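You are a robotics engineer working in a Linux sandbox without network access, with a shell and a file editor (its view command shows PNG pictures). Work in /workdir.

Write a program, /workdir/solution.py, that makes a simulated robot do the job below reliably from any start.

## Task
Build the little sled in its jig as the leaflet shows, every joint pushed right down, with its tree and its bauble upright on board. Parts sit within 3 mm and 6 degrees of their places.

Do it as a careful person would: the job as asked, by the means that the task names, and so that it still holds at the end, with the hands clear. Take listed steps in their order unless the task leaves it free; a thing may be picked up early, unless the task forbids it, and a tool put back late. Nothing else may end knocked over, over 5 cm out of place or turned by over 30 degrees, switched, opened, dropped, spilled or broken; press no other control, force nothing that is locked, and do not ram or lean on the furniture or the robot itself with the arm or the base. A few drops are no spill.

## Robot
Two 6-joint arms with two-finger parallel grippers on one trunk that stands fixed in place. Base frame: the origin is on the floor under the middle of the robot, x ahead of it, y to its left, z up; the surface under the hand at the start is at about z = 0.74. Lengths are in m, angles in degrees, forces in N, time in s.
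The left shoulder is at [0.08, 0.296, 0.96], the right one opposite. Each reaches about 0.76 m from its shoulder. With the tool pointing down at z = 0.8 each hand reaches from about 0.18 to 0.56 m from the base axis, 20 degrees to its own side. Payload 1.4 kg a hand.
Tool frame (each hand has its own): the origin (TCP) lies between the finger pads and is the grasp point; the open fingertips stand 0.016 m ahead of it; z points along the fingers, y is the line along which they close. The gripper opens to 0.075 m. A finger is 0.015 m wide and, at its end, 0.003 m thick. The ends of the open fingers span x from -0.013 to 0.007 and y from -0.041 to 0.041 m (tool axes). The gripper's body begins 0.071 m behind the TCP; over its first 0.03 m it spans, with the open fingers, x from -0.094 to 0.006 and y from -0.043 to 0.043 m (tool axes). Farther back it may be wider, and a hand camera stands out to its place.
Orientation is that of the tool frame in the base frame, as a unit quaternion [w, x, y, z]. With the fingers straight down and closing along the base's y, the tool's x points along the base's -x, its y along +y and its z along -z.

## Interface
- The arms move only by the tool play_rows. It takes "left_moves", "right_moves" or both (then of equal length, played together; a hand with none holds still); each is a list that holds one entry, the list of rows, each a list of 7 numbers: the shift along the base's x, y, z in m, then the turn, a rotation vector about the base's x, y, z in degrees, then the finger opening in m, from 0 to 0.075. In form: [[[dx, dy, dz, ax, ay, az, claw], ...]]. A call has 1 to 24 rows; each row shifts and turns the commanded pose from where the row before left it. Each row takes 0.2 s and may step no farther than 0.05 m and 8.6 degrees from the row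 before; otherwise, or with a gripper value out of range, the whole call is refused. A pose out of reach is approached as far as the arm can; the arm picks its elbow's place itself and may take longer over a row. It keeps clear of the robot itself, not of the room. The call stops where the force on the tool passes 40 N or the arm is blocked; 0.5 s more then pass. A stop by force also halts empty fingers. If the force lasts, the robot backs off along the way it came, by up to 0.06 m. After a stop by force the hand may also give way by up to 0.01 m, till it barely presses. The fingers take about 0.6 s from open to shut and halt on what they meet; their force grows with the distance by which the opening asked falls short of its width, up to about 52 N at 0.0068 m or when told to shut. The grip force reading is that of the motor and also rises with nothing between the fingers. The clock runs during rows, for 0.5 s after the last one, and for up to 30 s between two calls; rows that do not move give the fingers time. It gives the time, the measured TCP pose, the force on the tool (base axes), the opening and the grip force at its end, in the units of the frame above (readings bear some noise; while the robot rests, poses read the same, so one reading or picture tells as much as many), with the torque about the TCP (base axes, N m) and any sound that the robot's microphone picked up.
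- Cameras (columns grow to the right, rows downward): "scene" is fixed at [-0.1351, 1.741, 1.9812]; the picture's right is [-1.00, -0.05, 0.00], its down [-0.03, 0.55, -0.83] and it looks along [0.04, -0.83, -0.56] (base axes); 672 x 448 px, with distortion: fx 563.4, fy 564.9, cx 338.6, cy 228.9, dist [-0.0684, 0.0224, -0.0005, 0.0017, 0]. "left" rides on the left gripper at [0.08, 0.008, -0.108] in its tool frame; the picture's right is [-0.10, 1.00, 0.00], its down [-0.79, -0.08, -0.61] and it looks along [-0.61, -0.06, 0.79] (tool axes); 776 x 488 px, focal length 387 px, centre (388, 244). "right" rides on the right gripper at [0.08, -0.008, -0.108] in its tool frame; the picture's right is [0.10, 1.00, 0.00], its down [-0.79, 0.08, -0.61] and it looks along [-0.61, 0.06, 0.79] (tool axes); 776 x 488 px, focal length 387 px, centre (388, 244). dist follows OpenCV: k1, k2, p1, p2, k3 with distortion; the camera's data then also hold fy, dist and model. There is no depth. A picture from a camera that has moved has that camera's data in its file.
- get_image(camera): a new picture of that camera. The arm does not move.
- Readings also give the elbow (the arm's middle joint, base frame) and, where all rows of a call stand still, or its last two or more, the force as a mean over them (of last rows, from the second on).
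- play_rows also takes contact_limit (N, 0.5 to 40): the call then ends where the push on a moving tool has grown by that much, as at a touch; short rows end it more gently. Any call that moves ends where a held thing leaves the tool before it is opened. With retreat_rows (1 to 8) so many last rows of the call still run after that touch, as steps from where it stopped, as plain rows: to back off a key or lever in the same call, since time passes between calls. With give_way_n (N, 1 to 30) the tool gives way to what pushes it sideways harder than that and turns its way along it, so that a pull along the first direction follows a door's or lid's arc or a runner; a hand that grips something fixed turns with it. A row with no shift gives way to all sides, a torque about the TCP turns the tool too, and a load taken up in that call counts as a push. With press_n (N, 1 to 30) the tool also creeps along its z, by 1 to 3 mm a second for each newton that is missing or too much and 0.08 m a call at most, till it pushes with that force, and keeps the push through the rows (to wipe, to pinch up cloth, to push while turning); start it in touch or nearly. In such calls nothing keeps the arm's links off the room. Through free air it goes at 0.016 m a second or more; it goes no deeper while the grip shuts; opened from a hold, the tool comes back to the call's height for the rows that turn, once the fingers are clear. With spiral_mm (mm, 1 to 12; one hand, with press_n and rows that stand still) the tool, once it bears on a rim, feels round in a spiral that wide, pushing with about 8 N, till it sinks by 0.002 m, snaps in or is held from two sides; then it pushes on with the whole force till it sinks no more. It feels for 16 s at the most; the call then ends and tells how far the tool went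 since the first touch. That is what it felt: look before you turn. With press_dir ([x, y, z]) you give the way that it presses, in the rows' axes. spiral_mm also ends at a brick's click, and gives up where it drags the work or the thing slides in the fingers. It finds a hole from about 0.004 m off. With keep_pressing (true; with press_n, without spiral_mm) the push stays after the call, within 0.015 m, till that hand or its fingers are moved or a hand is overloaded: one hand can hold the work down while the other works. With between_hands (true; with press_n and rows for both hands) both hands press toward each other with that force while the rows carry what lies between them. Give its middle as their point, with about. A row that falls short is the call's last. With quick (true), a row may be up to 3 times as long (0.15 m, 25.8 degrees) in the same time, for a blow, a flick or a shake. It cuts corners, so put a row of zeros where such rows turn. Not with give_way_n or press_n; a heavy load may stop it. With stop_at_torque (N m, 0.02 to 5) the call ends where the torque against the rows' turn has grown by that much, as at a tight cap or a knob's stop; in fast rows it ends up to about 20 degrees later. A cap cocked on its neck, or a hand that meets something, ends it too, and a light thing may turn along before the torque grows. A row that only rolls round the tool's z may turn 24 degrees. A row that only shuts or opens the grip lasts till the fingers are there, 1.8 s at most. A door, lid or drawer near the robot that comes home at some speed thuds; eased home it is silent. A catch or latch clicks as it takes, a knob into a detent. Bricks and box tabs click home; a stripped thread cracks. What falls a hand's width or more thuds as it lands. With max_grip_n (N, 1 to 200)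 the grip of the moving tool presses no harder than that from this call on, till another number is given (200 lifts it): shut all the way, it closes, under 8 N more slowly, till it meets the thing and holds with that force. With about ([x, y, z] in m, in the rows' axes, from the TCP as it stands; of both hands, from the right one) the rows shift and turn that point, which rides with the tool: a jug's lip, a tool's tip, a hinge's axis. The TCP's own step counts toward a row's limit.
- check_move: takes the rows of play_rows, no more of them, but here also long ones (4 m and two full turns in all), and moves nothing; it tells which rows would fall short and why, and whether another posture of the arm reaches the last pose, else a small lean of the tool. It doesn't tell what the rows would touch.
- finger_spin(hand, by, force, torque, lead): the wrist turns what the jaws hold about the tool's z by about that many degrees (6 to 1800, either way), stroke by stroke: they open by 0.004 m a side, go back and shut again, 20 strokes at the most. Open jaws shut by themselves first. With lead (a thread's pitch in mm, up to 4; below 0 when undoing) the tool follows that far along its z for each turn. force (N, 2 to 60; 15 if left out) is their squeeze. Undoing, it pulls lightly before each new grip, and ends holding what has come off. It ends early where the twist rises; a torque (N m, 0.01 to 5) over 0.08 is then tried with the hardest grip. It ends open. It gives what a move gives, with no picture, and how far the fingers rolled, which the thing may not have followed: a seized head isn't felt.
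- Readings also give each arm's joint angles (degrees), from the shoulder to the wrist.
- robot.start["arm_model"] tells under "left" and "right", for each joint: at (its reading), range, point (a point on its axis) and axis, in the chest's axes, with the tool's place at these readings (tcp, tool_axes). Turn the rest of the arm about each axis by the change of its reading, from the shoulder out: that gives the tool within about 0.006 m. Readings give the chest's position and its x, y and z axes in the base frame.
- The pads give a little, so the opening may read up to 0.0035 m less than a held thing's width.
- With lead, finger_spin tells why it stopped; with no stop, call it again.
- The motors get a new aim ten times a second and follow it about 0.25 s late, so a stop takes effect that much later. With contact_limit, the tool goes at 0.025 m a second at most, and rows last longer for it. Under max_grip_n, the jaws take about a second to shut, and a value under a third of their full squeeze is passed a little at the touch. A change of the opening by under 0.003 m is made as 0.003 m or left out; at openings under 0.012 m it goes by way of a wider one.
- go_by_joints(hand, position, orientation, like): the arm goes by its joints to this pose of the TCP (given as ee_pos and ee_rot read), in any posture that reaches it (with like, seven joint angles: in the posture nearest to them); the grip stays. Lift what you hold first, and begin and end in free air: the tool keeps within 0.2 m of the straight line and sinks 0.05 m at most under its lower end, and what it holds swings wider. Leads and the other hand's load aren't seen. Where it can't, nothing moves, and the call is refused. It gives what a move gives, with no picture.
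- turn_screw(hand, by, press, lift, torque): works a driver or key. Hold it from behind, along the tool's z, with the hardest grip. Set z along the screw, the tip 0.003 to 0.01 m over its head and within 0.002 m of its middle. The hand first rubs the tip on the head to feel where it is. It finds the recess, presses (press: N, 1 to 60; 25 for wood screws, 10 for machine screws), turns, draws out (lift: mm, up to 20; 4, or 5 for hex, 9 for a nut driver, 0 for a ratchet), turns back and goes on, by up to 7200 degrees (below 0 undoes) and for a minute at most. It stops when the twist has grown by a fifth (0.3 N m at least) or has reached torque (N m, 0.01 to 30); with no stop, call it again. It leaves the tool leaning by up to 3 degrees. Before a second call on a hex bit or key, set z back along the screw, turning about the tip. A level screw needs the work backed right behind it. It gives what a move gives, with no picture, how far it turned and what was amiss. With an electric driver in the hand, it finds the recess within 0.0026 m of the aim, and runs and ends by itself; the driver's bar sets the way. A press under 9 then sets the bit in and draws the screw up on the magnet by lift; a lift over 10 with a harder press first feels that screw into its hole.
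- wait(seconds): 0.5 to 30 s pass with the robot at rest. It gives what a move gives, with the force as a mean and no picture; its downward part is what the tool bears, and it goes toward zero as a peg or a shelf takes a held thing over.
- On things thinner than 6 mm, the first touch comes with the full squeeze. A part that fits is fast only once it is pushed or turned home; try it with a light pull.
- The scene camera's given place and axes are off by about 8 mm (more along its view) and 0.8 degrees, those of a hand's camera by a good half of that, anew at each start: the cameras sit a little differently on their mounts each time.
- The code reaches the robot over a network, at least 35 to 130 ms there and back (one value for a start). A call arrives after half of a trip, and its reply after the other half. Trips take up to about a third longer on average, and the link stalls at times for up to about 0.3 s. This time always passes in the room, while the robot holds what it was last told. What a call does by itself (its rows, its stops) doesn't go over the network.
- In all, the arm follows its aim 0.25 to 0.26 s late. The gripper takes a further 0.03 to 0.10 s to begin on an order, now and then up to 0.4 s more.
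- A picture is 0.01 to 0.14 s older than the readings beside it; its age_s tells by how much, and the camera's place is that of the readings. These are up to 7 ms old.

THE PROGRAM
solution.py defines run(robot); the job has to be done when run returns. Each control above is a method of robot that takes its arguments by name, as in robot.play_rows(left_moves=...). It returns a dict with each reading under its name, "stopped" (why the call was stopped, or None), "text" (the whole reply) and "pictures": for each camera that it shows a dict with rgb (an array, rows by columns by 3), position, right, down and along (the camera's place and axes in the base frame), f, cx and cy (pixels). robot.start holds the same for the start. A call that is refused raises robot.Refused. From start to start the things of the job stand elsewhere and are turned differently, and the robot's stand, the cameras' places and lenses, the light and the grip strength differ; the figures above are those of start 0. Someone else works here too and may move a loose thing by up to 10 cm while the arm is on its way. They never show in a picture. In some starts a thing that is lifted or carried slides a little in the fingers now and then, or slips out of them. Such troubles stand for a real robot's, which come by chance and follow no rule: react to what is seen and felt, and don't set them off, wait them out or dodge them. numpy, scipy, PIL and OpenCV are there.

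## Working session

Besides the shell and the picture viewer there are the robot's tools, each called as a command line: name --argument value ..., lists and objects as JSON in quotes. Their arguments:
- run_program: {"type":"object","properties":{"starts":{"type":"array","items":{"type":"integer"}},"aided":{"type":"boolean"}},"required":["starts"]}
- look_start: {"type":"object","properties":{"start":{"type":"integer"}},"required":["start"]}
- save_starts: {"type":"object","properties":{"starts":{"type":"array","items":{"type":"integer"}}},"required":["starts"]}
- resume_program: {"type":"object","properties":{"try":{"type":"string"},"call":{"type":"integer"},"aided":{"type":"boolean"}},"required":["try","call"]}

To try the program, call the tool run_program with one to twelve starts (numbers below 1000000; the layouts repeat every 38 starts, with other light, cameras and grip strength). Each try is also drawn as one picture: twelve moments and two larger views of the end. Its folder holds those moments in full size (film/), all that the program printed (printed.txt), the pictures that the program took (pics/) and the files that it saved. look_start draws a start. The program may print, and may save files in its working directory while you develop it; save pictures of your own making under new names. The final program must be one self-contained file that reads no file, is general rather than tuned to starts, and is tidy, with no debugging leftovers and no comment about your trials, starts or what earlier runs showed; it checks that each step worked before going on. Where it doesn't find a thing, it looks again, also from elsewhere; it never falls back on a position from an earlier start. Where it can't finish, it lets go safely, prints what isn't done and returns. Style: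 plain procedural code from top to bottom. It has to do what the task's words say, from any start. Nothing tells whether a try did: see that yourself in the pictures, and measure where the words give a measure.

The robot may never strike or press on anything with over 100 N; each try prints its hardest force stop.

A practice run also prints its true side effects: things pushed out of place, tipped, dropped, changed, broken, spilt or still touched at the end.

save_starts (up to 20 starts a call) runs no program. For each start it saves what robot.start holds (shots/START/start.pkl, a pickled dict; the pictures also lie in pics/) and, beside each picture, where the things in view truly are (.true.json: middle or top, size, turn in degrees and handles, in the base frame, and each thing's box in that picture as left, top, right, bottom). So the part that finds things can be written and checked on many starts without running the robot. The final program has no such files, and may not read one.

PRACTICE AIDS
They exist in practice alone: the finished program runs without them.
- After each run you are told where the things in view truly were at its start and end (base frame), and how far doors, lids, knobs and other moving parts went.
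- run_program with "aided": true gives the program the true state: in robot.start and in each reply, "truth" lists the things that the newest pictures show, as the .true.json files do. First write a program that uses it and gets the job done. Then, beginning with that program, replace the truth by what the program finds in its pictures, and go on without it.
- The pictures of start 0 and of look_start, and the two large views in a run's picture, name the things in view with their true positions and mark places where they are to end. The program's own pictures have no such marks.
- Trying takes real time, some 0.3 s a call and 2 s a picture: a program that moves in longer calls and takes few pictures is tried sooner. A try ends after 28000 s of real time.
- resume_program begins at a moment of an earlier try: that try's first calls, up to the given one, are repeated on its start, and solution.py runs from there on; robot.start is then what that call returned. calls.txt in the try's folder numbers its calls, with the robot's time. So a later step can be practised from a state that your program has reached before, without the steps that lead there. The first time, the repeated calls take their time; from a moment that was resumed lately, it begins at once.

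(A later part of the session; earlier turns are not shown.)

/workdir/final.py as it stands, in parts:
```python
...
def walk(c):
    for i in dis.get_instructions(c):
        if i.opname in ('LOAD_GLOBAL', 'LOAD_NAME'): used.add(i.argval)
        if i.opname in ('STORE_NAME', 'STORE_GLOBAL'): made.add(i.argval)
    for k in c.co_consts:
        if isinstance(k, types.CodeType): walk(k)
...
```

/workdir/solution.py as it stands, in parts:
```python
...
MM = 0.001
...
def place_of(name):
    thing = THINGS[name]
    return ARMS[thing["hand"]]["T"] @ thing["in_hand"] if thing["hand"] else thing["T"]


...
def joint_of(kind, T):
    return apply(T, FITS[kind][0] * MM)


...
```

```bash
cd /workdir && sed -n 1560,1990p solution.py
```

```text
    return np.array(seats).reshape(-1, 4, 4)


def guess_on_table(name, kind, views, spots):
    """Looks for a thing in its holder's seats, then on the table at the spots."""
    guess = guess_among(name, kind, views, seats_of(kind))
    if guess[0] * GOOD.get(kind, 0.65) > 0.78:
        return guess
    if kind not in ("bauble", "wide slat", "narrow slat") or "slat rest" not in THINGS:
        spots = spots[support_under(spots) == 0]
    return best_of(guess, guess_among(name, kind, views, poses_to_try(kind, views, spots, 12 if kind == "tree" else 6)))


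def guess_askew(name, kind, views, spots):
    """Looks for a part that has come to lie on other things or leans on them."""
    poses = np.concatenate([poses_to_try(kind, views, spots[::2] + UP * height, 12)
                            for height in (0.008, 0.017, 0.035, 0.065)])
    return guess_among(name, kind, views, poses, 5 * MM, 6, spread(5, 6, 6, 12), spread(5, 6))


def find_leaflet(views):
    """Finds the line of the leaflet's foot behind the jig, and then the stretch of it in which no table shows."""
    behind_jig = product(range(110, 290, 8), range(-120, 121, 8), range(-15, 16, 2))
    poses = np.array([at(x, y, 0, yaw) for x, y, yaw in behind_jig])
    guess = guess_among("leaflet", "leaflet", views, poses, 5 * MM, 3, spread(5, 1.5, 0, 0))
    if enter("leaflet", "leaflet", guess, FAIR):
        line = apply(guess[1], np.array([(3, y, 9) for y in range(-440, 441, 4)]) * MM)
        bare = mean_share(views, [view["colours"][BARE] for view in views], line)
        contrast = np.correlate(bare, np.repeat([1, -1, 1], [10, 107, 10]), "same")
        THINGS["leaflet"]["T"] = guess[1] @ at(y=4 * contrast[64:-64].argmax() - 184)
    for view in views:
        del view["colours"]


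def take_stock(views):
    """Enters what the views show: first the big things, which sharpen the arms' calibration, then the small ones,
    and in the end a fair guess at whatever is still missing."""
    find_leaflet(views)
    wide, close = table_spots(views, 0.008, 0.12), table_spots(views, 0.005, 0.05)
    big = ("rack", "ornament rack", "wide slat", "narrow slat", "slat rest", "runner", "backrest", "bearer")
    small = ("tow bar", "bauble", "tree")
    for kinds, least in ((big, 1), (small, 1), (big + small, FAIR)):
        for kind in kinds:
            for name in [name for name in names_of(kind) if name not in THINGS]:
                spots = wide if kind in ("rack", "wide slat", "narrow slat") else close
                enter(name, kind, guess_on_table(name, kind, views, spots), least)
        if kinds is big:
            names = [name for name in THINGS if name != "leaflet"]
            fit(views, names)
            for name in names[1:]:
                THINGS[name]["sd"] = spread(1, 0.5, 0.3, 0.2)
            learn_from(views, names)


def tour(hand, farther):
    """Views of the table from the hand's side, the second time from farther back and out."""
    side, views = 1 if hand == "left" else -1, []
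    for x, y, z, yaw, pitch in ((0.31, 0.38, 0.24, -15, -5), (0.4, 0.38, 0.25, -25, 5), (0.47, 0.33, 0.24, 0, 22),
                                (0.45, 0.1, 0.24, -10, 22), (0.38, 0.11, 0.25, 0, 5), (0.31, 0.12, 0.24, 0, -6)):
        T = pose((x, y * side, TABLE + z), turn(z=yaw * side) @ turn(y=-pitch) @ DOWNWARD)
        T = shifted(T, (-0.02, 0.08 * side, 0)) @ pose(R=turn(z=20 * side) @ turn(y=-8)) if farther else T
        swing_through(hand, [posture_for(hand, STATE["base"] @ T)])
        views.append(look(hand))
    swing_through(hand, [posture_for(hand, parking_pose(hand))])
    return views


def survey():
    """Looks over the table with both hands, calibrates them on the jig and enters what is there.
    Returns whether the jig was found."""
    views = [look(hand) for hand in HANDS]
    for hand in HANDS:
        play(hand, [], claw=CLAW_ROOM, rest=1)
        swing_through(hand, [posture_for(hand, parking_pose(hand))])
    for farther in (False, True):
        for hand in HANDS:
            views += tour(hand, farther)
            fit_camera_mount(hand, [view for view in views if view["hand"] == hand][::2])
        sightings = [(view, grip_by_jig(expect(view))) for view in views]
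        sightings = [(view, T) for view, T in sightings if T is not None]
        if len(sightings) > (not farther):
            calibrate(sightings)
            learn_from(views, ["jig"])
            take_stock(views)
            STATE.update(views=views, covered=covered_ground(views))
            return True
    return False


def things_room(points, names):
    points = points + UP * 3 * MM
    return np.min([distance_to(THINGS[name]["shape"], THINGS[name]["T"], points, 0.15) for name in names], 0)


def covered_ground(views):
    """The points of the table's plane that neither look bare nor lie at a known thing, as a search tree."""
    points = table_grid(0.01, (0.15, -0.8), (0.8, 0.7))
    return cKDTree(points[(bare_share(views, points) < 0.5) & (things_room(points, THINGS) > 0.012)])


def table_room(points, names):
    """How far points of the table are from the named things, from unknown ones and from its edges."""
    return np.minimum(things_room(points, names), STATE["covered"].query(points, 3)[0][:, 2])


def free_spots(others, radius):
    """A few places on the table, well apart and if possible with so much room: for both hands and for each."""
    spots, chosen = table_grid(0.01, (0.24, -0.6), (0.62, 0.5)), []
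    room = table_room(spots, others)
    for y in (0, 0.3, -0.3) * 2:
        free = (room > 0.4 * radius) & (cdist(spots, [UP, *chosen]).min(1) > 0.08)
        worth = np.minimum(room / radius, 1) - 3 * norm(spots - apply(STATE["base"], (0.33 + 0.3 * abs(y), y, TABLE)))
        chosen += [spots[free][worth[free].argmax()]] if free.any() else []
    return chosen


# ---------------------------------------------------------------- watching the work

STILL, LOOSE, IN_HAND = spread(0.7, 0.4, 0.3, 0.2), spread(5, 4, 1, 1.5), np.array([2 * MM, 0.4 * MM, 2 * MM, 1, 3, 1])
ON_SLED, IN_SLOT = spread(1.3, 0.8, 0.8), np.array([1.2 * MM, 0.3 * MM, 0.6 * MM, 2.5, 0.5, 0.2])


def reseat(name):
    """A built part is sought from its drawn place, slid along as last seen; a runner may lean in its slot."""
    thing, drawn = THINGS[name], drawn_place(name)
    aside = 3 * (thing["kind"] != "runner")
    thing["T"] = shifted(drawn, (gap(drawn, thing["T"])[:3] / MM).clip((-6, -aside, 0), (1, aside, 0)) * MM)
    thing["sd"] = ON_SLED if aside else IN_SLOT


def observe(hands, point, doubts={}, stages=NEAR, strained=None, reach=0.13):
    """Takes new pictures and fits the things around a point; those in doubts may be off by so much.
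    A strained arm bends unseen by its motors, so its pose is taken from the pictures and nothing is learnt."""
    views = [look(hand) for hand in hands]
    for view in views:
        view["prior"] = view["prior"] + np.diag(spread(1.5, 0.4) ** 2) * (view["hand"] == strained)
    names = [name for name, thing in THINGS.items() if name != "leaflet" and
             (name in doubts or distance_to(thing["shape"], place_of(name), point[None], reach + 0.05)[0] < reach)]
    for name in names:
        THINGS[name]["sd"] = doubts.get(name, FIXED if name == "jig" else STILL)
        if name in STATE["built"] and name not in doubts:
            reseat(name)
    result = fit(views, names, stages) if names else {}
    count = sum(n for name, (_, n) in result.items() if not THINGS[name]["hand"])
    if sum(share * n for name, (share, n) in result.items() if not THINGS[name]["hand"]) > 0.55 * count > 15:
        for view in views:
            if view["hand"] == strained:
                ARMS[strained]["T"] = view["T"]
            else:
                learn(view)
    STATE["latest"] = views
    return {name: share * count / (count + 3) for name, (share, count) in result.items()}


def set_fingers(hand, claw):
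    """Opens or shuts empty fingers, after rising off whatever stands between or beside them."""
    T = ARMS[hand]["T"]
    sweep = np.concatenate([gripper_balls(width) for width in np.linspace(ARMS[hand]["width"], claw, 6)])
    if clearance(moved_balls(T, sweep)) < 8 * MM:
        glide(hand, lifted(hand, T, way_out(T), 0.035))
    play(hand, [], claw=claw, rest=1)


def watch(hand, point, poses):
    """Puts the other hand where it sees a point across this hand's line of sight, out of the way of its poses."""
    other = other_than(hand)
    busy = np.concatenate([arm_balls(hand, posture_for(hand, T)) for T in poses])
    busy[:, 3] += 0.015 + 0.035 * (ARMS[hand]["holds"] is None or THINGS[ARMS[hand]["holds"]]["kind"] in STRADDLING)
    natural = heading(point - apply(STATE["base"], SHOULDERS[other]))
    bearing = natural + 0.6 * ((heading(poses[0][:, 1]) - natural + 90) % 180 - 90)
    camera = ARMS[other]["T"] @ ARMS[other]["camera"]
    seen = apply(inv(camera), point)
    if 0.2 < seen[2] < 0.42 and abs(seen[0]) < 0.45 * seen[2] and -0.5 < seen[1] / seen[2] < -0.12 \
            and abs(heading(point - camera[:3, 3]) - bearing) < 22 and ball_gap(arm_balls(other), busy) > ARM_GAP:
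        return HANDS
    for T in islice(viewpoints(other, point, bearing, 33, busy), 3):
        if travel(other, T, False):
            return HANDS
    if ball_gap(arm_balls(other), busy) < ARM_GAP:
        travel(other, parking_pose(other), False)
    return (hand,)


def look_down(point, sides):
    """Views of the table around a point, from above and from so many degrees to the side."""
    views = []
    for side in sides:
        for hand in sorted(HANDS, key=lambda h: norm(apply(STATE["base"], SHOULDERS[h]) - point)):
            other, bearing = other_than(hand), heading(point - apply(STATE["base"], SHOULDERS[hand])) + side
            parked = arm_balls(other, posture_for(other, parking_pose(other)))
            set_fingers(hand, CLAW_ROOM)
            if any(travel(hand, T) for T in islice(viewpoints(hand, point, bearing, 70 - abs(side) / 2, parked), 2)):
                observe([hand], point, {}, WIDE, reach=0.25)
                views.append(study(STATE["latest"][0]))
                break
    return views


def search(name, kind, point):
    """Looks for a part around a point, then all over the table; in the end a fair guess has to do.
    Returns whether it was found."""
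    THINGS.pop(name, None)
    tour = [apply(STATE["base"], (x, y, TABLE)) for y, x in product((0.35, 0.05, -0.25, -0.52), (0.33, 0.58))]
    views, guess = [], best_of()
    for points, sides, reach in (([point], (-25, 30), 0.16), ([point], (-55,), 0.16), (tour, (0,), 2)):
        views += [view for there in points for view in look_down(there, sides)]
        spots = table_spots(views + STATE["views"], 0.005, 0.2 if reach < 1 else 0.08)
        spots = spots[norm(spots - point * (1, 1, 0)) < reach]
        for look_for in (guess_on_table, guess_askew)[:1 + (len(sides) == 1)]:
            guess = best_of(guess, look_for(name, kind, views, spots)) if views and guess[0] < 1 else guess
        if guess[0] > 1:
            break
    return enter(name, kind, guess, FAIR)


# ---------------------------------------------------------------- taking and setting down

SQUEEZE = {"tree": 32, "bauble": 12}
MATCH = {"runner": 0.6, "bearer": 0.58, "wide slat": 0.75, "narrow slat": 0.72, "backrest": 0.68, "tow bar": 0.52,
         "tree": 0.38, "bauble": 0.3}


def lifted(hand, T, way, height):
    """T moved along a way by so much, or by as much as the arm can reach."""
    poses = np.array([shifted(T, way * h) for h in np.linspace(height, 0, 12)])
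    return poses[np.argmax(rough_joints(hand, poses)[1] > 2)]


def holding(hand):
    """Whether something is between the fingers. Fingers that don't squeeze get time to shut."""
    arm = ARMS[hand]
    if arm["width"] > 0.5 * arm["pinch"] and arm["squeeze"] < 2:
        take_readings(STATE["robot"].wait(seconds=1))
    return arm["width"] > 0.5 * arm["pinch"]


def take_hold(hand, name):
    """Enters that the fingers have shut on a thing, which centres it between them."""
    arm, thing, pinch = ARMS[hand], THINGS[name], ARMS[hand]["grasp"]
    miss = twist_of(inv(arm["T"]) @ thing["T"] @ pinch)
    thing.update(hand=hand, in_hand=twist(miss * (1, 0, 1, 0, 1, 0)) @ inv(pinch))
    arm["holds"] = name


def let_go(hand):
    """Takes the load off the arm, opens the fingers and draws them out. The bauble stays lightly pressed
    into its seat till it is free."""
    arm = ARMS[hand]
    if arm["holds"] != "bauble":
        relax(hand)
    if arm["holds"]:
        THINGS[arm["holds"]].update(T=place_of(arm["holds"]), hand=None)
    arm["holds"] = None
    play(hand, [], claw=arm["width"] + CLAW_ROOM, rest=4, max_grip_n=200)
    rise(hand, way_out(arm["T"]))


def grasp(name, move, match):
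    """Shuts the fingers on a thing as planned, if its edges match so well there. Returns what went wrong, or None."""
    hand, thing = move["hand"], THINGS[name]
    arm, thing["T"] = ARMS[hand], move["from"]
    arm.update(grasp=move["grasp"], pinch=move["width"])
    pinch = move["lean"] @ move["grasp"]
    set_fingers(hand, move["width"] + CLAW_ROOM + 2 * abs(move["lean"][0, 2]) * bounds_of(thing["shape"])[1][2])
    scoop = max(-clearance(moved_balls(thing["T"] @ pinch, gripper_balls(arm["claw"])), ()), 0)
    grip = lambda out: lifted(hand, shifted(thing["T"] @ pinch, UP * scoop), way_out(thing["T"] @ pinch), out)
    if not travel(hand, grip(HOVER)):
        return "no way"
    for doubt, stages, outs in ((LOOSE, WIDE, [0.02]), (LOOSE / 2, WIDE[1:], [0.02, 0.009, 0]), (LOOSE / 3, NEAR, [0])):
        share = observe([hand], thing["T"][:3, 3], {name: doubt}, stages)[name]
        if doubt is LOOSE and (share < match or not alike(thing["kind"], thing["T"], move["from"], 0.012)):
            return "moved"
        if any(settle(hand, grip(out), (1.8 if out else 1.1) * MM) for out in outs):
            break
    if miss_of(hand, grip(0)) > 4 * MM:
        let_go(hand)
        return "blocked"
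    if scoop:
        bear(hand, arm["T"], arm["T"][:3, 3], [-2.5 * UP])
        play(hand, [], claw=0, rest=7, max_grip_n=7)
    play(hand, [], claw=0, rest=7, max_grip_n=SQUEEZE.get(thing["kind"], 200))
    if not -max(6 * MM, 0.3 * move["width"]) < arm["width"] - move["width"] < 3 * MM:
        let_go(hand)
        return "missed"
    thing["T"] = thing["T"] @ move["lean"]
    take_hold(hand, name)
    return None


def rise(hand, way):
    """Draws the hand out along a way, or else as its reach allows."""
    start = ARMS[hand]["T"]
    nudge(hand, lifted(hand, start, way, 0.007))
    glide(hand, lifted(hand, start, way, HOVER), stride=0.012)
    if ARMS[hand]["T"][2, 3] - start[2, 3] < 0.015:
        play(hand, [joint_frames(hand, raised(hand, start, HOVER))[-1]], stride=0.012)


def lift(hand):
    """Raises what the hand holds straight up. Returns what went wrong, if anything."""
    rise(hand, UP)
    return None if holding(hand) else "dropped"


def find_roll(name):
    """Finds by its square ends how far the held bar has rolled between the fingers."""
    thing, unrolled = THINGS[name], THINGS[name]["in_hand"]
    thing["sd"], views = IN_HAND * (1, 3, 1, 15, 1, 1), [dict(view) for view in STATE["latest"]]
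    for _ in range(4):
        fit(views, [name], FINE)
    thing["in_hand"] = unrolled @ pose(R=turn(y=twist_of(inv(unrolled) @ thing["in_hand"])[4]))


def find_lean(upright):
    """Finds by its outline and its yarn whether the held tree has tipped onto one finger.
    Returns how well its edges match, and its pose in the hand."""
    thing, views, found = THINGS["tree"], STATE["latest"], []
    own = [{**study(view), "free": np.ones_like(view["free"])} for view in views if view["hand"] == thing["hand"]]
    for lean, likely in ((0, 1), (-8, 0.8), (8, 0.8)):
        thing.update(in_hand=pose(R=turn(x=lean)) @ upright, sd=IN_HAND * (1, 1, 1, 3, 1, 1))
        share = fit([dict(view) for view in views], ["tree"], WIDE)["tree"][0]
        yarn = colour_score(thing["shape"], (own[0]["T"] @ thing["in_hand"])[None], own, 200)[0]
        found.append((likely * share * (yarn + 0.02), share, thing["in_hand"]))
    thing["sd"] = IN_HAND
    return best_of(*found)[1:]


def measure_in_hand(hands, name, point):
    """Finds how the held part sits in the fingers, even if it has slid. Returns whether it was made out."""
    thing, enough = THINGS[name], MATCH[THINGS[name]["kind"]]
    guess = thing["in_hand"]
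    best = observe(hands, point, {name: IN_HAND}, WIDE)[name], thing["in_hand"]
    if name == "tree":
        best = find_lean(guess)
        guess = pose(R=turn(x=twist_of(best[1] @ inv(guess))[3])) @ guess
    angles = (0,) if name == "bauble" else (0, -12, 12, -26, 26)
    for angle, x, z in product(angles, (0, -8, 8), (0, 8)) if best[0] < enough else ():
        thing["in_hand"] = at(x, 0, z) @ pose(R=turn(y=angle)) @ guess
        share, count = fit([dict(view) for view in STATE["latest"]], [name], WIDE)[name]
        best = best_of(best, (share * count / (count + 3) - 0.1 * (name == "tree"), thing["in_hand"]))
    thing["in_hand"] = best[1]
    if name == "bauble":
        find_cap(STATE["latest"], 6)
        pitch = twist_of(thing["in_hand"] @ inv(guess))[4]  # along the line of sight, a small turn is only noise
        thing["in_hand"][:3, :3] = turn(y=-np.clip(pitch, -2.2, 1)) @ thing["in_hand"][:3, :3]
    if name == "tow bar":
        find_roll(name)
    return best[0] > enough - 0.1


def touch_down(hand, grip, lowest):
    """Lowers the grip toward its goal in small steps, till something holds it up or it is at the lowest height."""
    heights = [np.inf] * 3
    for _ in range(20):
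        heights.append(ARMS[hand]["T"][2, 3] - grip[2, 3])
        if heights[-1] < lowest + MM or heights[-4] - heights[-1] < 1.5 * MM \
                or nudge(hand, shifted(grip, UP * max(heights[-1] - 2.5 * MM, lowest))):
            break


def bear(hand, grip, point, loads, rock=np.zeros(3)):
    """Bears on a point with one load (N) after the other, while the grip stays as high over its goal as
    it is and rocks once about that point (by a rotation vector)."""
    offset, aims = UP * (ARMS[hand]["T"][2, 3] - grip[2, 3]), []
    for load, (x, y) in zip(loads, arc(0, 0, 1, 45, 360, len(loads) - 1) + [(0, 0)]):
        T = pose(point + offset, turn(*(rock * y + UP * 0.7 * norm(rock) * x))) @ pose(-point) @ grip
        aims.append(loaded_aim(hand, T, load, point + offset))
    return play(hand, aims, rest=1, stride=0.022)


# How a part goes in: the point that stands for its joints, the height (mm) at which they may first touch and
# that under which they have found their way, the force with which it feels for that, how it is rocked
# meanwhile, the most force that takes it home and what share of that may go sideways.
FITS = {"runner": (X * 30, 8, 5.5, 4, 0.6 * Y, 7, 0.1), "bearer": (UP * 10, 20, 18.5, 3, 1.0 * X, 26, 0.85),
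        "backrest": (UP * 10, 20, 18.5, 3, 1.0 * X, 26, 0.45), "wide slat": (UP * 0, 10, 8.3, 3, 1.0 * Y, 26, 0.5),
        "narrow slat": (UP * 0, 10, 8.3, 3, 1.0 * Y, 22, 0.4), "tow bar": (UP * 0, 15, 11, 2, 1.2 * X, 18, 0.4),
        "tree": (UP * 0, 10, 8.8, 4, 1.5 * Y, 20, 0.2)}
HOME, NOTCHED, STRADDLING, RAKE = 0.7, 8.6, ("bearer", "backrest"), {"tow bar": 0.65}


def joint_of(kind, T):
    return apply(T, FITS[kind][0] * MM)


def joint_offset(hands, name, place, pushing=None):
    """Measures how far (mm) the joints of a part that is held, or else only pushed, stand from their place."""
    thing = THINGS[name]
    doubt, stages = (spread(1.5, 2.5), WIDE[1:]) if pushing else (IN_HAND / 3, NEAR)
    observe(hands, joint_of(thing["kind"], place), {name: doubt}, stages, pushing or thing["hand"])
    joint = (joint_of(thing["kind"], place_of(name)) - joint_of(thing["kind"], place)) / MM
    return joint


def feel_in(hand, hands, name, goal):
    """Stirs and rocks the held part under a light push till it drops into its joints. Returns whether it did."""
    thing = THINGS[name]
    found, feel, rock = FITS[thing["kind"]][2:5]
    side, force, last = np.zeros(2), 1.5, None
    for tries in range(14):
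        joint = joint_offset(hands, name, goal)
        if joint[2] < found or not holding(hand):
            break
        if tries:
            side = (side - (0.06 + 0.03 * force) * (2 * joint[:2] - last[:2])).clip(-1 - 0.25 * force, 1 + 0.25 * force)
            force = min(1.1 * force + 1, feel)
        stir, last = min(0.25 + 0.15 * tries, 1.5), joint
        loads = [np.r_[side + stir * np.array([y, x]), -force] for x, y in arc(0, 0, 1, 45, 360, 8) + [(0, 0)]]
        if bear(hand, goal @ inv(thing["in_hand"]), joint_of(thing["kind"], goal), loads, rock):
            break
    return joint[2] < found


def nestle(hand, grip, centre):
    """Stirs the held bauble into the middle of its hole; let go off the middle, it would roll in and lean."""
    stirs = np.array(arc(0, 0, 1, 0, 720, 17)) * np.linspace(2.2, 0.8, 17)[:, None]
    bear(hand, grip, centre, [-2 * UP, *[np.r_[side, -3] for side in stirs], -3 * UP, -2 * UP, -1.2 * UP])


def still_to_go(kind, place, y, height):
    """For a part that is y (mm) off its place: whether it can still slide across the runners, how far it stands
    beside where it should, and how far its joints have yet to go. While it can slide it is to follow the runners'
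    lean; after that, what they lean is what its joints lack."""
    if kind in STRADDLING and height > NOTCHED:
        return True, y - (apply(drift_of(kind, place), place[:3, 3]) - place[:3, 3])[1] / MM, height + abs(y)
    return False, y, height + abs(y) * (kind in STRADDLING)


def drive_home(hand, hands, name, place, ahead, short):
    """Pushes the held part down its joints till it is so much (mm) short of home, and so much ahead of its
    place while that is still free. A snug joint makes the sled lean and then binds, so a side force rights the
    sled as the push grows. The push on the tow bar is raked, or the sled would tip; the tree is pecked straight
```

```bash
cd /workdir && sed -n 1990,2410p solution.py
```

```text
    sled as the push grows. The push on the tow bar is raked, or the sled would tip; the tree is pecked straight
    down, or it would tip in the fingers. Returns whether it got there."""
    thing, force, along, across, stalls, last, finished = THINGS[name], 2.0, 0, 0, 0, np.inf, short > 0
    kind, shove, loads = thing["kind"], 1, [np.zeros(3)]
    (most, sideways), point = FITS[kind][5:], joint_of(kind, place)
    for _ in range(40):
        x, y, height = joint_offset(hands, name, place)
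        sliding, y, left = still_to_go(kind, place, y - 0.03 * loads[-1][1], height)
        stalls, last = (0 if last - left > 0.9 else stalls + 1), left
        home = height < short + HOME and (short > 0 or kind == "tree" or abs(y) < (0.9 if kind in STRADDLING else 1.3))
        if home and finished or force == most and stalls > 4 or not holding(hand):
            break
        if home:
            force, across, finished = min(1.3 * force + 3, most), across * force / min(1.3 * force + 3, most), True
        elif stalls and force < most:
            force, stalls = min(1.14 * force + 1.2, most), 1
        wish = (-ahead - x) / max(height - 10, 4) if height > 9 else 0.05 - 0.1 * x
        along = RAKE[kind] * min(force / 5, 1) if kind in RAKE else 0.35 * along + 0.65 * np.clip(wish, -0.3, 0.4)
        if sliding:
            across = np.clip(-y / max(height - 11, 3), -0.7, 0.7) * (1 if abs(y) > 1.1 else 0.4)
        else:
            limit = min(max(sideways, 0.7 * (kind in STRADDLING and height < 2)), 20 / force)
            across = np.clip(across - (0.1 if across * y < -0.3 or abs(y) < 1.5 else 0.2) * y, -limit, limit)
        loads = [force * np.array([along, across, -1])]
        if short and stalls and height < 13.2 and x < -0.8:  # a slanted plate's lower edge falls short of the notches
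            relax(hand)
            settle(hand, shifted(place @ inv(thing["in_hand"]), (MM, 0, (height + 1) * MM)))
        elif sliding and stalls and height < 10.8:
            shove = -np.sign(y) if abs(y) > 1.6 else -shove
            push = min(0.7 * force, 6 if short else 12)
            loads = [np.array([0, shove * push, -0.5 * force])] * 2 + [loads[0] * (1, 0.3, 1)]
        if kind == "tree":
            loads = [np.r_[np.clip([-0.5 * x, -0.5 * y], -1, 1), -push] for push in [force] * 4 + [2]]
        if bear(hand, place @ inv(thing["in_hand"]), point, loads):
            break
    return (height - short if short else left) < 2.5 * HOME


def slanted(place, angle):
    """The backrest's place, tipped about its joints."""
    return place @ at(z=10) @ pose(R=turn(y=angle)) @ at(z=-10)


def find_backrest(hands, place):
    """Measures the backrest on the runners, where it may also have jumped home or tipped."""
    name, thing = "backrest", THINGS["backrest"]
    best = observe(hands, joint_of(name, place), {name: spread(1.5, 2)}, WIDE[1:])[name], thing["T"]
    for height, angle in ((0, 0), (8, 0), (9, -20), (9, -40)) if best[0] < MATCH[name] + 0.1 else ():
        thing["T"] = shifted(slanted(place, angle), UP * height * MM)
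        share, count = fit([dict(view) for view in STATE["latest"]], [name], WIDE)[name]
        best = best_of(best, (share * count / (count + 3), thing["T"]))
    thing["T"] = best[1]


def poke_home(name, place):
    """Rights the backrest and presses it home with a fingertip on its arch, where a leaning hand gets though it
    can't pinch. The other finger hangs just over the deck, so a hand that slips can't fall far.
    Returns whether it got home."""
    thing, others, claw, most = THINGS[name], [n for n in THINGS if n != name], 0.045, 19
    thing["T"] = nearest_twin("backrest", thing["T"], place)
    aside = np.clip(5 * gap(place, thing["T"])[3], -20, 20)
    spot = np.array([0, aside, 49.6 + 30.4 * np.sqrt(1 - (aside / 55) ** 2)]) * MM
    leans, _, swings = choices = np.array(list(product(range(40, 66, 5), (-1, 1), (-15, 0, 15)))).T
    hands_at = np.array([pose(R=turn(y=-lean) @ DOWNWARD @ turn(z=90 * side) @ turn(y=swing))
                         @ at(0, -side * claw / MM / 2, -16) for lean, side, swing in choices.T])
    ends = [pose(apply(T, spot)) @ hands_at for T in (thing["T"], place)]
    room = np.min([clearance(moved_balls(grips, gripper_balls(claw)), others) for grips in ends], 0)
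    costs = np.array([sum(posture_costs(hand, grips) for grips in ends) for hand in HANDS])
    costs += abs(swings) / 10 + (65 - leans) / 10 + 99 * (room < 5 * MM)
    h, k = np.unravel_index(costs.argmin(), costs.shape)
    hand, over = HANDS[h], lambda height: pose(apply(thing["T"], spot) + UP * height) @ hands_at[k]
    set_fingers(hand, claw)
    if costs.min() > 50 or not travel(hand, over(0.02) @ at(z=-20)):
        return False
    hands, arm = watch(hand, joint_of("backrest", place), [over(0), over(HOVER)]), ARMS[hand]
    for height in (8, 2, 2):
        find_backrest(hands, place)
        settle(hand, over(height * MM + 2.5 * wander(hand, over(0))))
    touch_down(hand, over(0), -2 * MM)
    side, force, stalls, last, finished = np.zeros(2), 4, 0, np.inf, False
    bear(hand, over(0), apply(thing["T"], spot), [-force * thing["T"][:3, 2]])
    for _ in range(45):
        _, y, height = joint_offset(hands, name, place, hand)
        top, touch = apply(thing["T"], spot), (arm["T"] @ inv(hands_at[k]))[:3, 3]
        miss = np.array([(apply(place, spot) - top)[0] / MM, -y])
        stalls, last = (0 if last - height > 0.8 else stalls + 1), height
        home = height < HOME and abs(miss[0]) < 3 and abs(y) < 1
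        if home and finished or force == most and stalls > 4 or norm((touch - top) * (1, 0.5, 1)) > 7 * MM:
            break
        if home:
            force, finished = min(1.3 * force + 3, most), True
        elif stalls > (0 if abs(miss[0]) < 4 or force < 7 else 4) and force < most:
            force, stalls = min(1.14 * force + 1.2, most), 1
        limit = force * np.array([np.clip(0.1 * abs(miss[0]), 0.3, 0.5), 0.25])
        side = (0.8 * side + (0.06 + 0.012 * force) * miss.clip(-7, 7) * (1, 2)).clip(-limit, limit)
        point = np.r_[(touch + top)[:2] / 2 + miss.clip(-3, 3) * MM, touch[2]]
        load = np.r_[side, 0] - force * np.array([thing["T"][0, 2], aside / 100, 1])
        stirs = arc(0, 0, 0.07 * force, 90, 450, 5, 0.2 * force) * (force > 11 and stalls > 0 and not home)
        if bear(hand, pose(point) @ hands_at[k], point, [load + (*stir, 0) for stir in stirs + [(0, 0)]]):
            break
    relax(hand)
    rise(hand, unit(UP - 0.3 * X))
    find_backrest(hands, place)
    return home


def seat(hand, hands, name, place):
    """Drives the held part home and lets go. A backrest that has to be held aslant goes in till it is hooked into
    the runners' notches, and is then pressed home from above; unhooked it would fall. Returns whether it was let go."""
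    kind = THINGS[name]["kind"]
    aslant = kind == "backrest" and place[2, 2] < 0.999
    home = drive_home(hand, hands, name, place, 1.4 * (kind == "bearer" and len(STATE["built"]) == 2), 8.5 * aslant)
    if aslant and not home:
        return False
    leave(hand, hands, name)
    for _ in range(5 * (kind == "backrest" and (aslant or not home))):
        if poke_home(name, dict(STEPS)[kind]):
            break
    return True


def leave(hand, hands, name):
    seen = place_of(name)
    let_go(hand)
    THINGS[name]["T"] = seen
    observe(hands, apply(seen, middle_of(THINGS[name]["kind"])), {name: spread(2, 3)}, WIDE[1:])


def has_room(hand, T):
    """Whether the arm reaches T, and the fingers fit in there."""
    balls = moved_balls(T, gripper_balls(ARMS[hand]["width"]))
    return rough_joints(hand, T)[1] > -1 and clearance(balls) > -2 * MM


def roomiest(hand, goal):
    """A pose of the held bauble at its goal that leaves the hand room: spun and, if need be, tipped for now."""
    in_hand, tips = THINGS["bauble"]["in_hand"], np.arange(-21, 22, 3)
    poses = np.concatenate([twins("bauble", goal) @ pose(R=turn(*in_hand[1, :3] * tip)) for tip in tips])
    room = finger_room(poses @ inv(in_hand), ARMS[hand]["width"], THINGS).clip(None, 5 * MM) / MM
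    return poses[np.argmin(posture_costs(hand, poses @ inv(in_hand)) + np.repeat(abs(tips), len(SPINS)) / 3 - room)]


def put(name, move, goal_now):
    """Carries the held thing over its place, measures it there and sets it in. Returns what went wrong, if anything."""
    hand, thing = move["hand"], THINGS[name]
    jointed = move["final"] and thing["kind"] in FITS
    entry, found = np.array(FITS[thing["kind"]][1:3] if jointed else (2, -np.inf)) * MM
    grip = lambda height: lifted(hand, goal_now() @ inv(thing["in_hand"]), UP, height)
    if not travel(hand, grip(entry + 0.025)):
        return "no way"
    point = apply(goal_now(), middle_of(thing["kind"]))
    hands = watch(hand, point, [grip(0), grip(HOVER)])
    if not holding(hand):
        return "dropped"
    if not (measure_in_hand(hands, name, point) and has_room(hand, grip(0))) and move["final"]:
        return "badly held"
    entry += MM + 2 * wander(hand, grip(0))
    leeway = MM if move["final"] or support_under(point[None])[0] else 4 * MM
    for i in range(4):
        settle(hand, grip(entry), floor=grip(0)[2, 3] + found)
        observe(hands, point, {name: IN_HAND / (2 + i)})
        miss = gap(shifted(goal_now(), UP * entry), place_of(name))
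        if not holding(hand):
            return "dropped"
        dipped_in = entry + miss[2] < found
        if norm(miss[:2]) < (2.5 if dipped_in else 0.7 + 0.2 * i) * leeway:
            break
    touch_down(hand, grip(0), (FITS[thing["kind"]][2] - 1.5 if jointed else 0 if name == "bauble" else -2) * MM)
    if name == "bauble":
        nestle(hand, grip(0), point)
    if not jointed:
        leave(hand, hands, name)
    elif not (feel_in(hand, hands, name, goal_now()) and seat(hand, hands, name, move["to"])):
        relax(hand)
        return lift(hand) or "not in"
    return None


def set_aside(hand, name, origin):
    """Lays the held part on a free stretch of the table, or else back where it came from."""
    thing = THINGS[name]
    poses = [T for rest, cost in resting_places(name) if cost < 3 for T in twins(thing["kind"], rest)]
    poses = np.array(poses).reshape(-1, 4, 4)
    grips = poses @ inv(thing["in_hand"])
    worth = np.minimum(rough_joints(hand, grips)[1], 12) / 12 - grips[:, 2, 2] + 3 * poses[:, 2, 2] * (name == "bauble")
    roomy = (poses[k] for k in np.argsort(-worth)[:60] if has_room(hand, grips[k]))
    for T in [*islice(roomy, 3), origin]:
        if holding(hand) and not put(name, {"hand": hand, "final": False}, lambda: T):
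            break


# ---------------------------------------------------------------- the job

STEPS = [("runner", at(0, -GAUGE, 8)), ("runner", at(0, GAUGE, 8)),
         ("bearer", at(POST, 0, 38)), ("bearer", at(-POST, 0, 38)),
         ("wide slat", at(0, 0, 60)), ("narrow slat", at(0, -PEG, 60)), ("narrow slat", at(0, PEG, 60)),
         ("backrest", at(BACK_POST, 0, 38)), ("tow bar", at(FORK, 0, 64)), ("tree", at(TREE_HOLE, 0, 56)),
         ("bauble", at(BAUBLE_HOLE, 0, 86))]
CARRIED_BY = {"bearer": ("runner", Y * GAUGE), "backrest": ("runner", Y * GAUGE), "tow bar": ("runner", Y * GAUGE),
              "wide slat": ("bearer", X * POST), "narrow slat": ("bearer", X * POST),
              "tree": ("wide slat", X * 10), "bauble": ("wide slat", X * 10)}


def drift_of(kind, place):
    """How the joints for a part stand off their drawn places, as a level move of the world."""
    if kind not in CARRIED_BY:
        return at(-2.5)
    carrier, half = CARRIED_BY[kind]
    joints, moved = place[:3, 3] + UP * 0.01 + np.array([half, -half]) * MM, []
    for joint in joints:
        name = min((n for n in STATE["built"] if THINGS[n]["kind"] == carrier),
                   key=lambda n: norm(STATE["built"][n][:3, 3] - joint))
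        drawn = nearest_twin(carrier, STATE["built"][name], THINGS[name]["T"])
        moved.append(apply(THINGS[name]["T"] @ inv(drawn), joint))
    R = turn(z=np.clip(heading(moved[0] - moved[1]) - heading(half), -0.7, 0.7))
    first_bearer = kind == "bearer" and len(STATE["built"]) == 2
    return pose((np.mean(moved, 0) - R @ joints.mean(0)) * (1, 1, 0) - X * 2.3 * MM * first_bearer, R)


def drawn_place(name):
    return nearest_twin(THINGS[name]["kind"], STATE["built"][name], THINGS[name]["T"])


def shun(kind, move, dislike):
    """Adds a cost to the grasps that are like one that failed."""
    grasps, failed = grasps_of(kind)[0], twins(kind, at()) @ move["grasp"]
    like = ((grasps[:, :3, 2] @ failed[:, :3, 2].T > 0.97) & (grasps[:, :3, 1] @ failed[:, :3, 1].T > 0.9)
            & (cdist(grasps[:, :3, 3], failed[:, :3, 3]) < 0.015)).any(1)
    dislike.reshape(2, -1)[HANDS.index(move["hand"])] += 5 * like


def goals_for(kind, place):
    """The poses, with their costs, in which a part may be brought to its place: the backrest also aslant,
    with its joints over their place."""
    slants = (-5, -10, -15, -20) if kind == "backrest" else ()
    return [(place, 0)] + [(slanted(place, angle), 3.5 - 0.35 * angle) for angle in slants]


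def make_way(name):
    """Moves a loose part that keeps the fingers from this one. Returns whether there was one to move."""
    loose = [n for n in THINGS if THINGS[n]["kind"] in PARTS and n != name and n not in STATE["built"]]
    loose.sort(key=lambda n: norm(THINGS[n]["T"][:3, 3] - THINGS[name]["T"][:3, 3]))
    return any(grasp_cost(name, n) < grasp_cost(name) - 1 and move_aside(n) for n in loose[:3])


def move_aside(name):
    return bring(name, THINGS[name]["kind"], dict(STEPS)[THINGS[name]["kind"]], aside=True)


def bring(name, kind, place, aside=False):
    """Brings a part into its place, or only aside, whatever happens to it on the way. Returns whether it got there."""
    dislike, match, in_doubt = np.zeros(2 * len(grasps_of(kind)[0])), MATCH[kind], not aside
    if name not in THINGS:
        search(name, kind, place[:3, 3])
    for _ in range(9):
        astray = name in THINGS and norm(THINGS[name]["T"][:3, 3] - place[:3, 3]) > 5 * MM
        if kind == "bauble" and astray and search(name, kind, THINGS[name]["T"][:3, 3]):
            if THINGS[name]["T"][2, 2] > np.cos(np.radians(5)) and THINGS[name]["T"][2, 3] < 0.05:
                THINGS[name]["T"] = pose(THINGS[name]["T"][:3, 3])
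        move = name in THINGS and plan_move(name, goals_for(kind, place), dislike, False if aside else None)
        if not move and name in THINGS and in_doubt:
            in_doubt = False
            search(name, kind, apply(THINGS[name]["T"], middle_of(kind)))
            continue
        if not move and name in THINGS and not aside and make_way(name):
            continue
        if not move:
            return False
        hand, goal_now = move["hand"], lambda: (drift_of(kind, place) if move["final"] else at()) @ move["to"]
        trouble = grasp(name, move, match) or lift(hand) or put(name, move, goal_now)
        if trouble == "not in" or trouble == "badly held" and kind == "bauble":
            move["to"] = roomiest(hand, move["to"]) if kind == "bauble" else move["to"]
            trouble = put(name, move, goal_now)
        if not trouble and (aside or move["final"]):
            STATE["built"].update({} if aside else {name: place})
            return True
        if trouble and ARMS[hand]["holds"] and holding(hand):
            shun(kind, move, dislike)
            set_aside(hand, name, move["from"])
        if ARMS[hand]["holds"] and holding(hand):
            return False
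        if ARMS[hand]["holds"] or trouble in ("moved", "missed"):
            last = place_of(name) if ARMS[hand]["holds"] else move["from"]
            ARMS[hand]["holds"] = None
            if search(name, kind, apply(last, middle_of(kind))):
                match -= 0.1 * alike(kind, THINGS[name]["T"], move["from"], 3 * MM)
        if trouble in ("no way", "blocked", "missed"):
            shun(kind, move, dislike)
    return False


def inspect():
    """Measures the sled. Returns the built parts that are not seen in their places, and those that don't sit right."""
    shares, gone, amiss = observe(HANDS, UP * 0.05, {}, WIDE[1:]), [], []
    if "bauble" in STATE["built"]:
        find_cap(STATE["latest"], 30)
        shares["bauble"] = colour_score(SHAPES["bauble"], THINGS["bauble"]["T"][None], STATE["latest"], 100)[0]
    for name in STATE["built"]:
        kind, T, drawn = THINGS[name]["kind"], THINGS[name]["T"], drawn_place(name)
        offset, half = gap(drawn, T), CARRIED_BY.get(kind, (None, X * 80))[1]
        height = offset[2] / MM + abs(turn(*offset[3:]) @ half)[2] * (kind != "bauble")
        astray = norm(apply(T, middle_of(kind)) - apply(drawn, middle_of(kind))) / MM * (kind != "bauble")
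        slant = np.degrees(np.arccos(min(T[:3, 2] @ drawn[:3, 2], 1))) * (kind != "tow bar")
        if kind == "bearer" and "wide slat" in STATE["built"]:
            continue
        if shares[name] < MATCH[kind] - 0.15:
            gone.append(name)
        elif height > (1.4 if kind == "tow bar" else 2.1) or astray > 2.4 or slant > (3.7 if kind == "bauble" else 4.5):
            amiss.append(name)
    return gone, amiss


def look_over_sled():
    """Puts the hands where they see the sled from either side."""
    for hand, side in zip(HANDS, (-35, 35)):
        other, middle = other_than(hand), UP * 0.05
        busy = arm_balls(other, posture_for(other, parking_pose(other)) if hand == HANDS[0] else None)
        bearing = heading(middle - apply(STATE["base"], SHOULDERS[hand])) + side / 2
        set_fingers(hand, CLAW_ROOM)
        any(travel(hand, T, hand == HANDS[0]) for T in islice(viewpoints(hand, middle, bearing, 42, busy), 3))


def press_again(name):
    """Takes hold of a built part where it is and drives it home."""
    place = STATE["built"].pop(name)
    move = not (name == "backrest" and poke_home(name, place)) and plan_move(name, [(place, 0)], 0, True)
    if move and not grasp(name, move, 0):
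        grip = ARMS[move["hand"]]["T"]
        seat(move["hand"], watch(move["hand"], place[:3, 3], [grip, shifted(grip, UP * HOVER)]), name, move["to"])
    STATE["built"][name] = place


def came_off(name):
    """Looks for a built part that is not seen in its place. Returns whether it lies somewhere else."""
    drawn, thing, place = drawn_place(name), THINGS.pop(name), STATE["built"].pop(name)
    kind, views = thing["kind"], [study(view) for view in STATE["latest"]]
    if not enter(name, kind, guess_among(name, kind, views, drawn[None], 4 * MM, 1, spread(3, 3, 4, 5), spread(3, 3))):
        search(name, kind, place[:3, 3])
    away = not alike(kind, THINGS.setdefault(name, thing)["T"], drawn, 0.015)
    STATE["built"].update({} if away else {name: place})
    return away


def mend(closely):
    """Checks the sled and puts right what is wrong with it. Returns the parts that stay wrong."""
    if not closely and not any(inspect()):
        return []
    for tries_left in range(2 + 2 * closely, -1, -1):
        look_over_sled()
        gone, amiss = inspect()
        if not gone + amiss or not tries_left:
            return gone + amiss
        kinds = {THINGS[name]["kind"]: name for name in STATE["built"]}
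        carriers = [CARRIED_BY[kind][0] for kind in kinds if kind in CARRIED_BY]
        name = (gone + amiss)[0]
        kind, place = THINGS[name]["kind"], STATE["built"][name]
        if name in gone and kind not in carriers and came_off(name) or kind == "bauble":
            STATE["built"].pop(name, None)
            if not bring(name, kind, place):
                return [name]
        elif kind in carriers and kind != "wide slat":
            press_again(kinds.get("wide slat", kinds["bearer"]))
        else:
            press_again(name)


def hemmed_in():
    """The parts that the growing sled would put out of reach."""
    in_order = [name for kind in PARTS for name in names_of(kind)]
    steps = [(name, place) for name, (_, place) in zip(in_order, STEPS) if name in THINGS]
    before, names = {name: (THINGS[name]["T"], grasp_cost(name)) for name, _ in steps}, []
    for name, place in steps:
        names += [name] * bool(grasp_cost(name) > before[name][1] + MOVE_COST)
        THINGS[name]["T"] = place
    for name, (T, _) in before.items():
        THINGS[name]["T"] = T
    return names


def perched():
    """Whether the bauble lies neither on the table nor in its rack, so that it may roll off."""
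    centre = THINGS["bauble"]["T"][:3, 3] if "bauble" in THINGS else np.zeros(3)
    return centre[2] > (BALL + 5) * MM and (norm(seats_of("bauble")[:, :3, 3] - centre) > 8 * MM).all()


def build():
    """Goes through the leaflet's steps as far as it can. Returns the fitted parts that don't sit right."""
    for name in dict.fromkeys(["bauble"] * int(perched()) + hemmed_in()):
        move_aside(name)
    wrong = []
    for number, (kind, place) in enumerate(STEPS):
        left = [name for name in names_of(kind) if name not in STATE["built"]]
        left.sort(key=lambda name: norm(THINGS[name]["T"][:3, 3] - place[:3, 3]) if name in THINGS else np.inf)
        if not bring(left[0], kind, place):
            break
        wrong = mend(number == len(STEPS) - 1)
        if len(STATE["built"]) <= number:
            break
    return [name for name in wrong if name in STATE["built"]]


def clear_hands():
    for hand in HANDS:
        if ARMS[hand]["holds"]:
            glide(hand, shifted(ARMS[hand]["T"], -UP * 0.25), contact_limit=8)
            let_go(hand)
    for hand in HANDS:
        travel(hand, parking_pose(hand))


def run(robot):
    set_up(robot)
    try:
        undone = [f"{name} does not sit right" for name in build()] if survey() else ["the jig was not found"]
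    except robot.Refused as refusal:
        undone = [f"a move was refused ({refusal})"]
    undone += [f"{name} is not fitted" for kind in PARTS for name in names_of(kind) if name not in STATE["built"]]
    clear_hands()
    print("Not done: " + "; ".join(undone) if undone else "The sled is built.")
```

```bash
cd /workdir && python3 - <<'E'
import ast
src=open('solution.py').read(); t=ast.parse(src)
for n in ast.walk(t):
    for f in ('body','orelse'):
        b=getattr(n,f,None)
        if isinstance(b,list):
            for a,c in zip(b,b[1:]):
                if isinstance(a,ast.Assign) and isinstance(c,ast.Return) and isinstance(c.value,ast.Name) and isinstance(a.targets[0],ast.Name) and a.targets[0].id==c.value.id:
                    print('temp',a.lineno,src.splitlines()[a.lineno-1])
for fn in [n for n in t.body if isinstance(n,ast.FunctionDef)]:
    st={x.id for x in ast.walk(fn) if isinstance(x,ast.Name) and isinstance(x.ctx,ast.Store)}|{a.arg for a in fn.args.args}
    ld={x.id for x in ast.walk(fn) if isinstance(x,ast.Name) and isinstance(x.ctx,ast.Load)}
    if st-ld-{'_'}: print('unused',fn.name,st-ld-{'_'})
E
grep -n "open(\|truth\|print(\|pickle\|imwrite" solution.py; grep -n -A9 "^def joint_offset" src/*.py
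```

```text
temp 1949     joint = (joint_of(thing["kind"], place_of(name)) - joint_of(thing["kind"], place)) / MM
2408:    print("Not done: " + "; ".join(undone) if undone else "The sled is built.")
src/p8_hands.py:275:def joint_offset(hands, name, place, tag=(), pushing=None):
src/p8_hands.py-276-    """Measures how far (mm) the joints of a part that is held, or else only pushed, stand from their place."""
src/p8_hands.py-277-    thing = THINGS[name]
src/p8_hands.py-278-    doubt, stages = (spread(1.5, 2.5), WIDE[1:]) if pushing else (IN_HAND / 3, NEAR)
src/p8_hands.py-279-    result = observe(hands, joint_of(thing["kind"], place), {name: doubt}, stages, pushing or thing["hand"])
src/p8_hands.py-280-    joint = (joint_of(thing["kind"], place_of(name)) - joint_of(thing["kind"], place)) / MM
src/p8_hands.py-281-    note("  ", *tag, joint, mm(gap(place, place_of(name)))[3:], *[mm(gap(drawn_place(n), THINGS[n]["T"]))[[0, 2, 3] if THINGS[n]["kind"] == "runner" else [0, 1, 2]] for n in STATE["built"]][-3:], "%.2f" % result[name], "ADRIFT" * ARMS[pushing or thing["hand"]]["adrift"])
src/p8_hands.py-282-    return joint
src/p8_hands.py-283-
src/p8_hands.py-284-
```

```bash
cd /workdir && python3 - <<'E'
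s=open('solution.py').read()
old='''    joint = (joint_of(thing["kind"], place_of(name)) - joint_of(thing["kind"], place)) / MM
    return joint
'''
new='''    return (joint_of(thing["kind"], place_of(name)) - joint_of(thing["kind"], place)) / MM
'''
assert s.count(old)==1
open('solution.py','w').write(s.replace(old,new))
E
cp solution.py final_v4.py; diff final_v3.py solution.py; python3 -c "import solution; print('ok')"
```

```text
1949,1950c1949
<     joint = (joint_of(thing["kind"], place_of(name)) - joint_of(thing["kind"], place)) / MM
<     return joint
---
>     return (joint_of(thing["kind"], place_of(name)) - joint_of(thing["kind"], place)) / MM
ok
```

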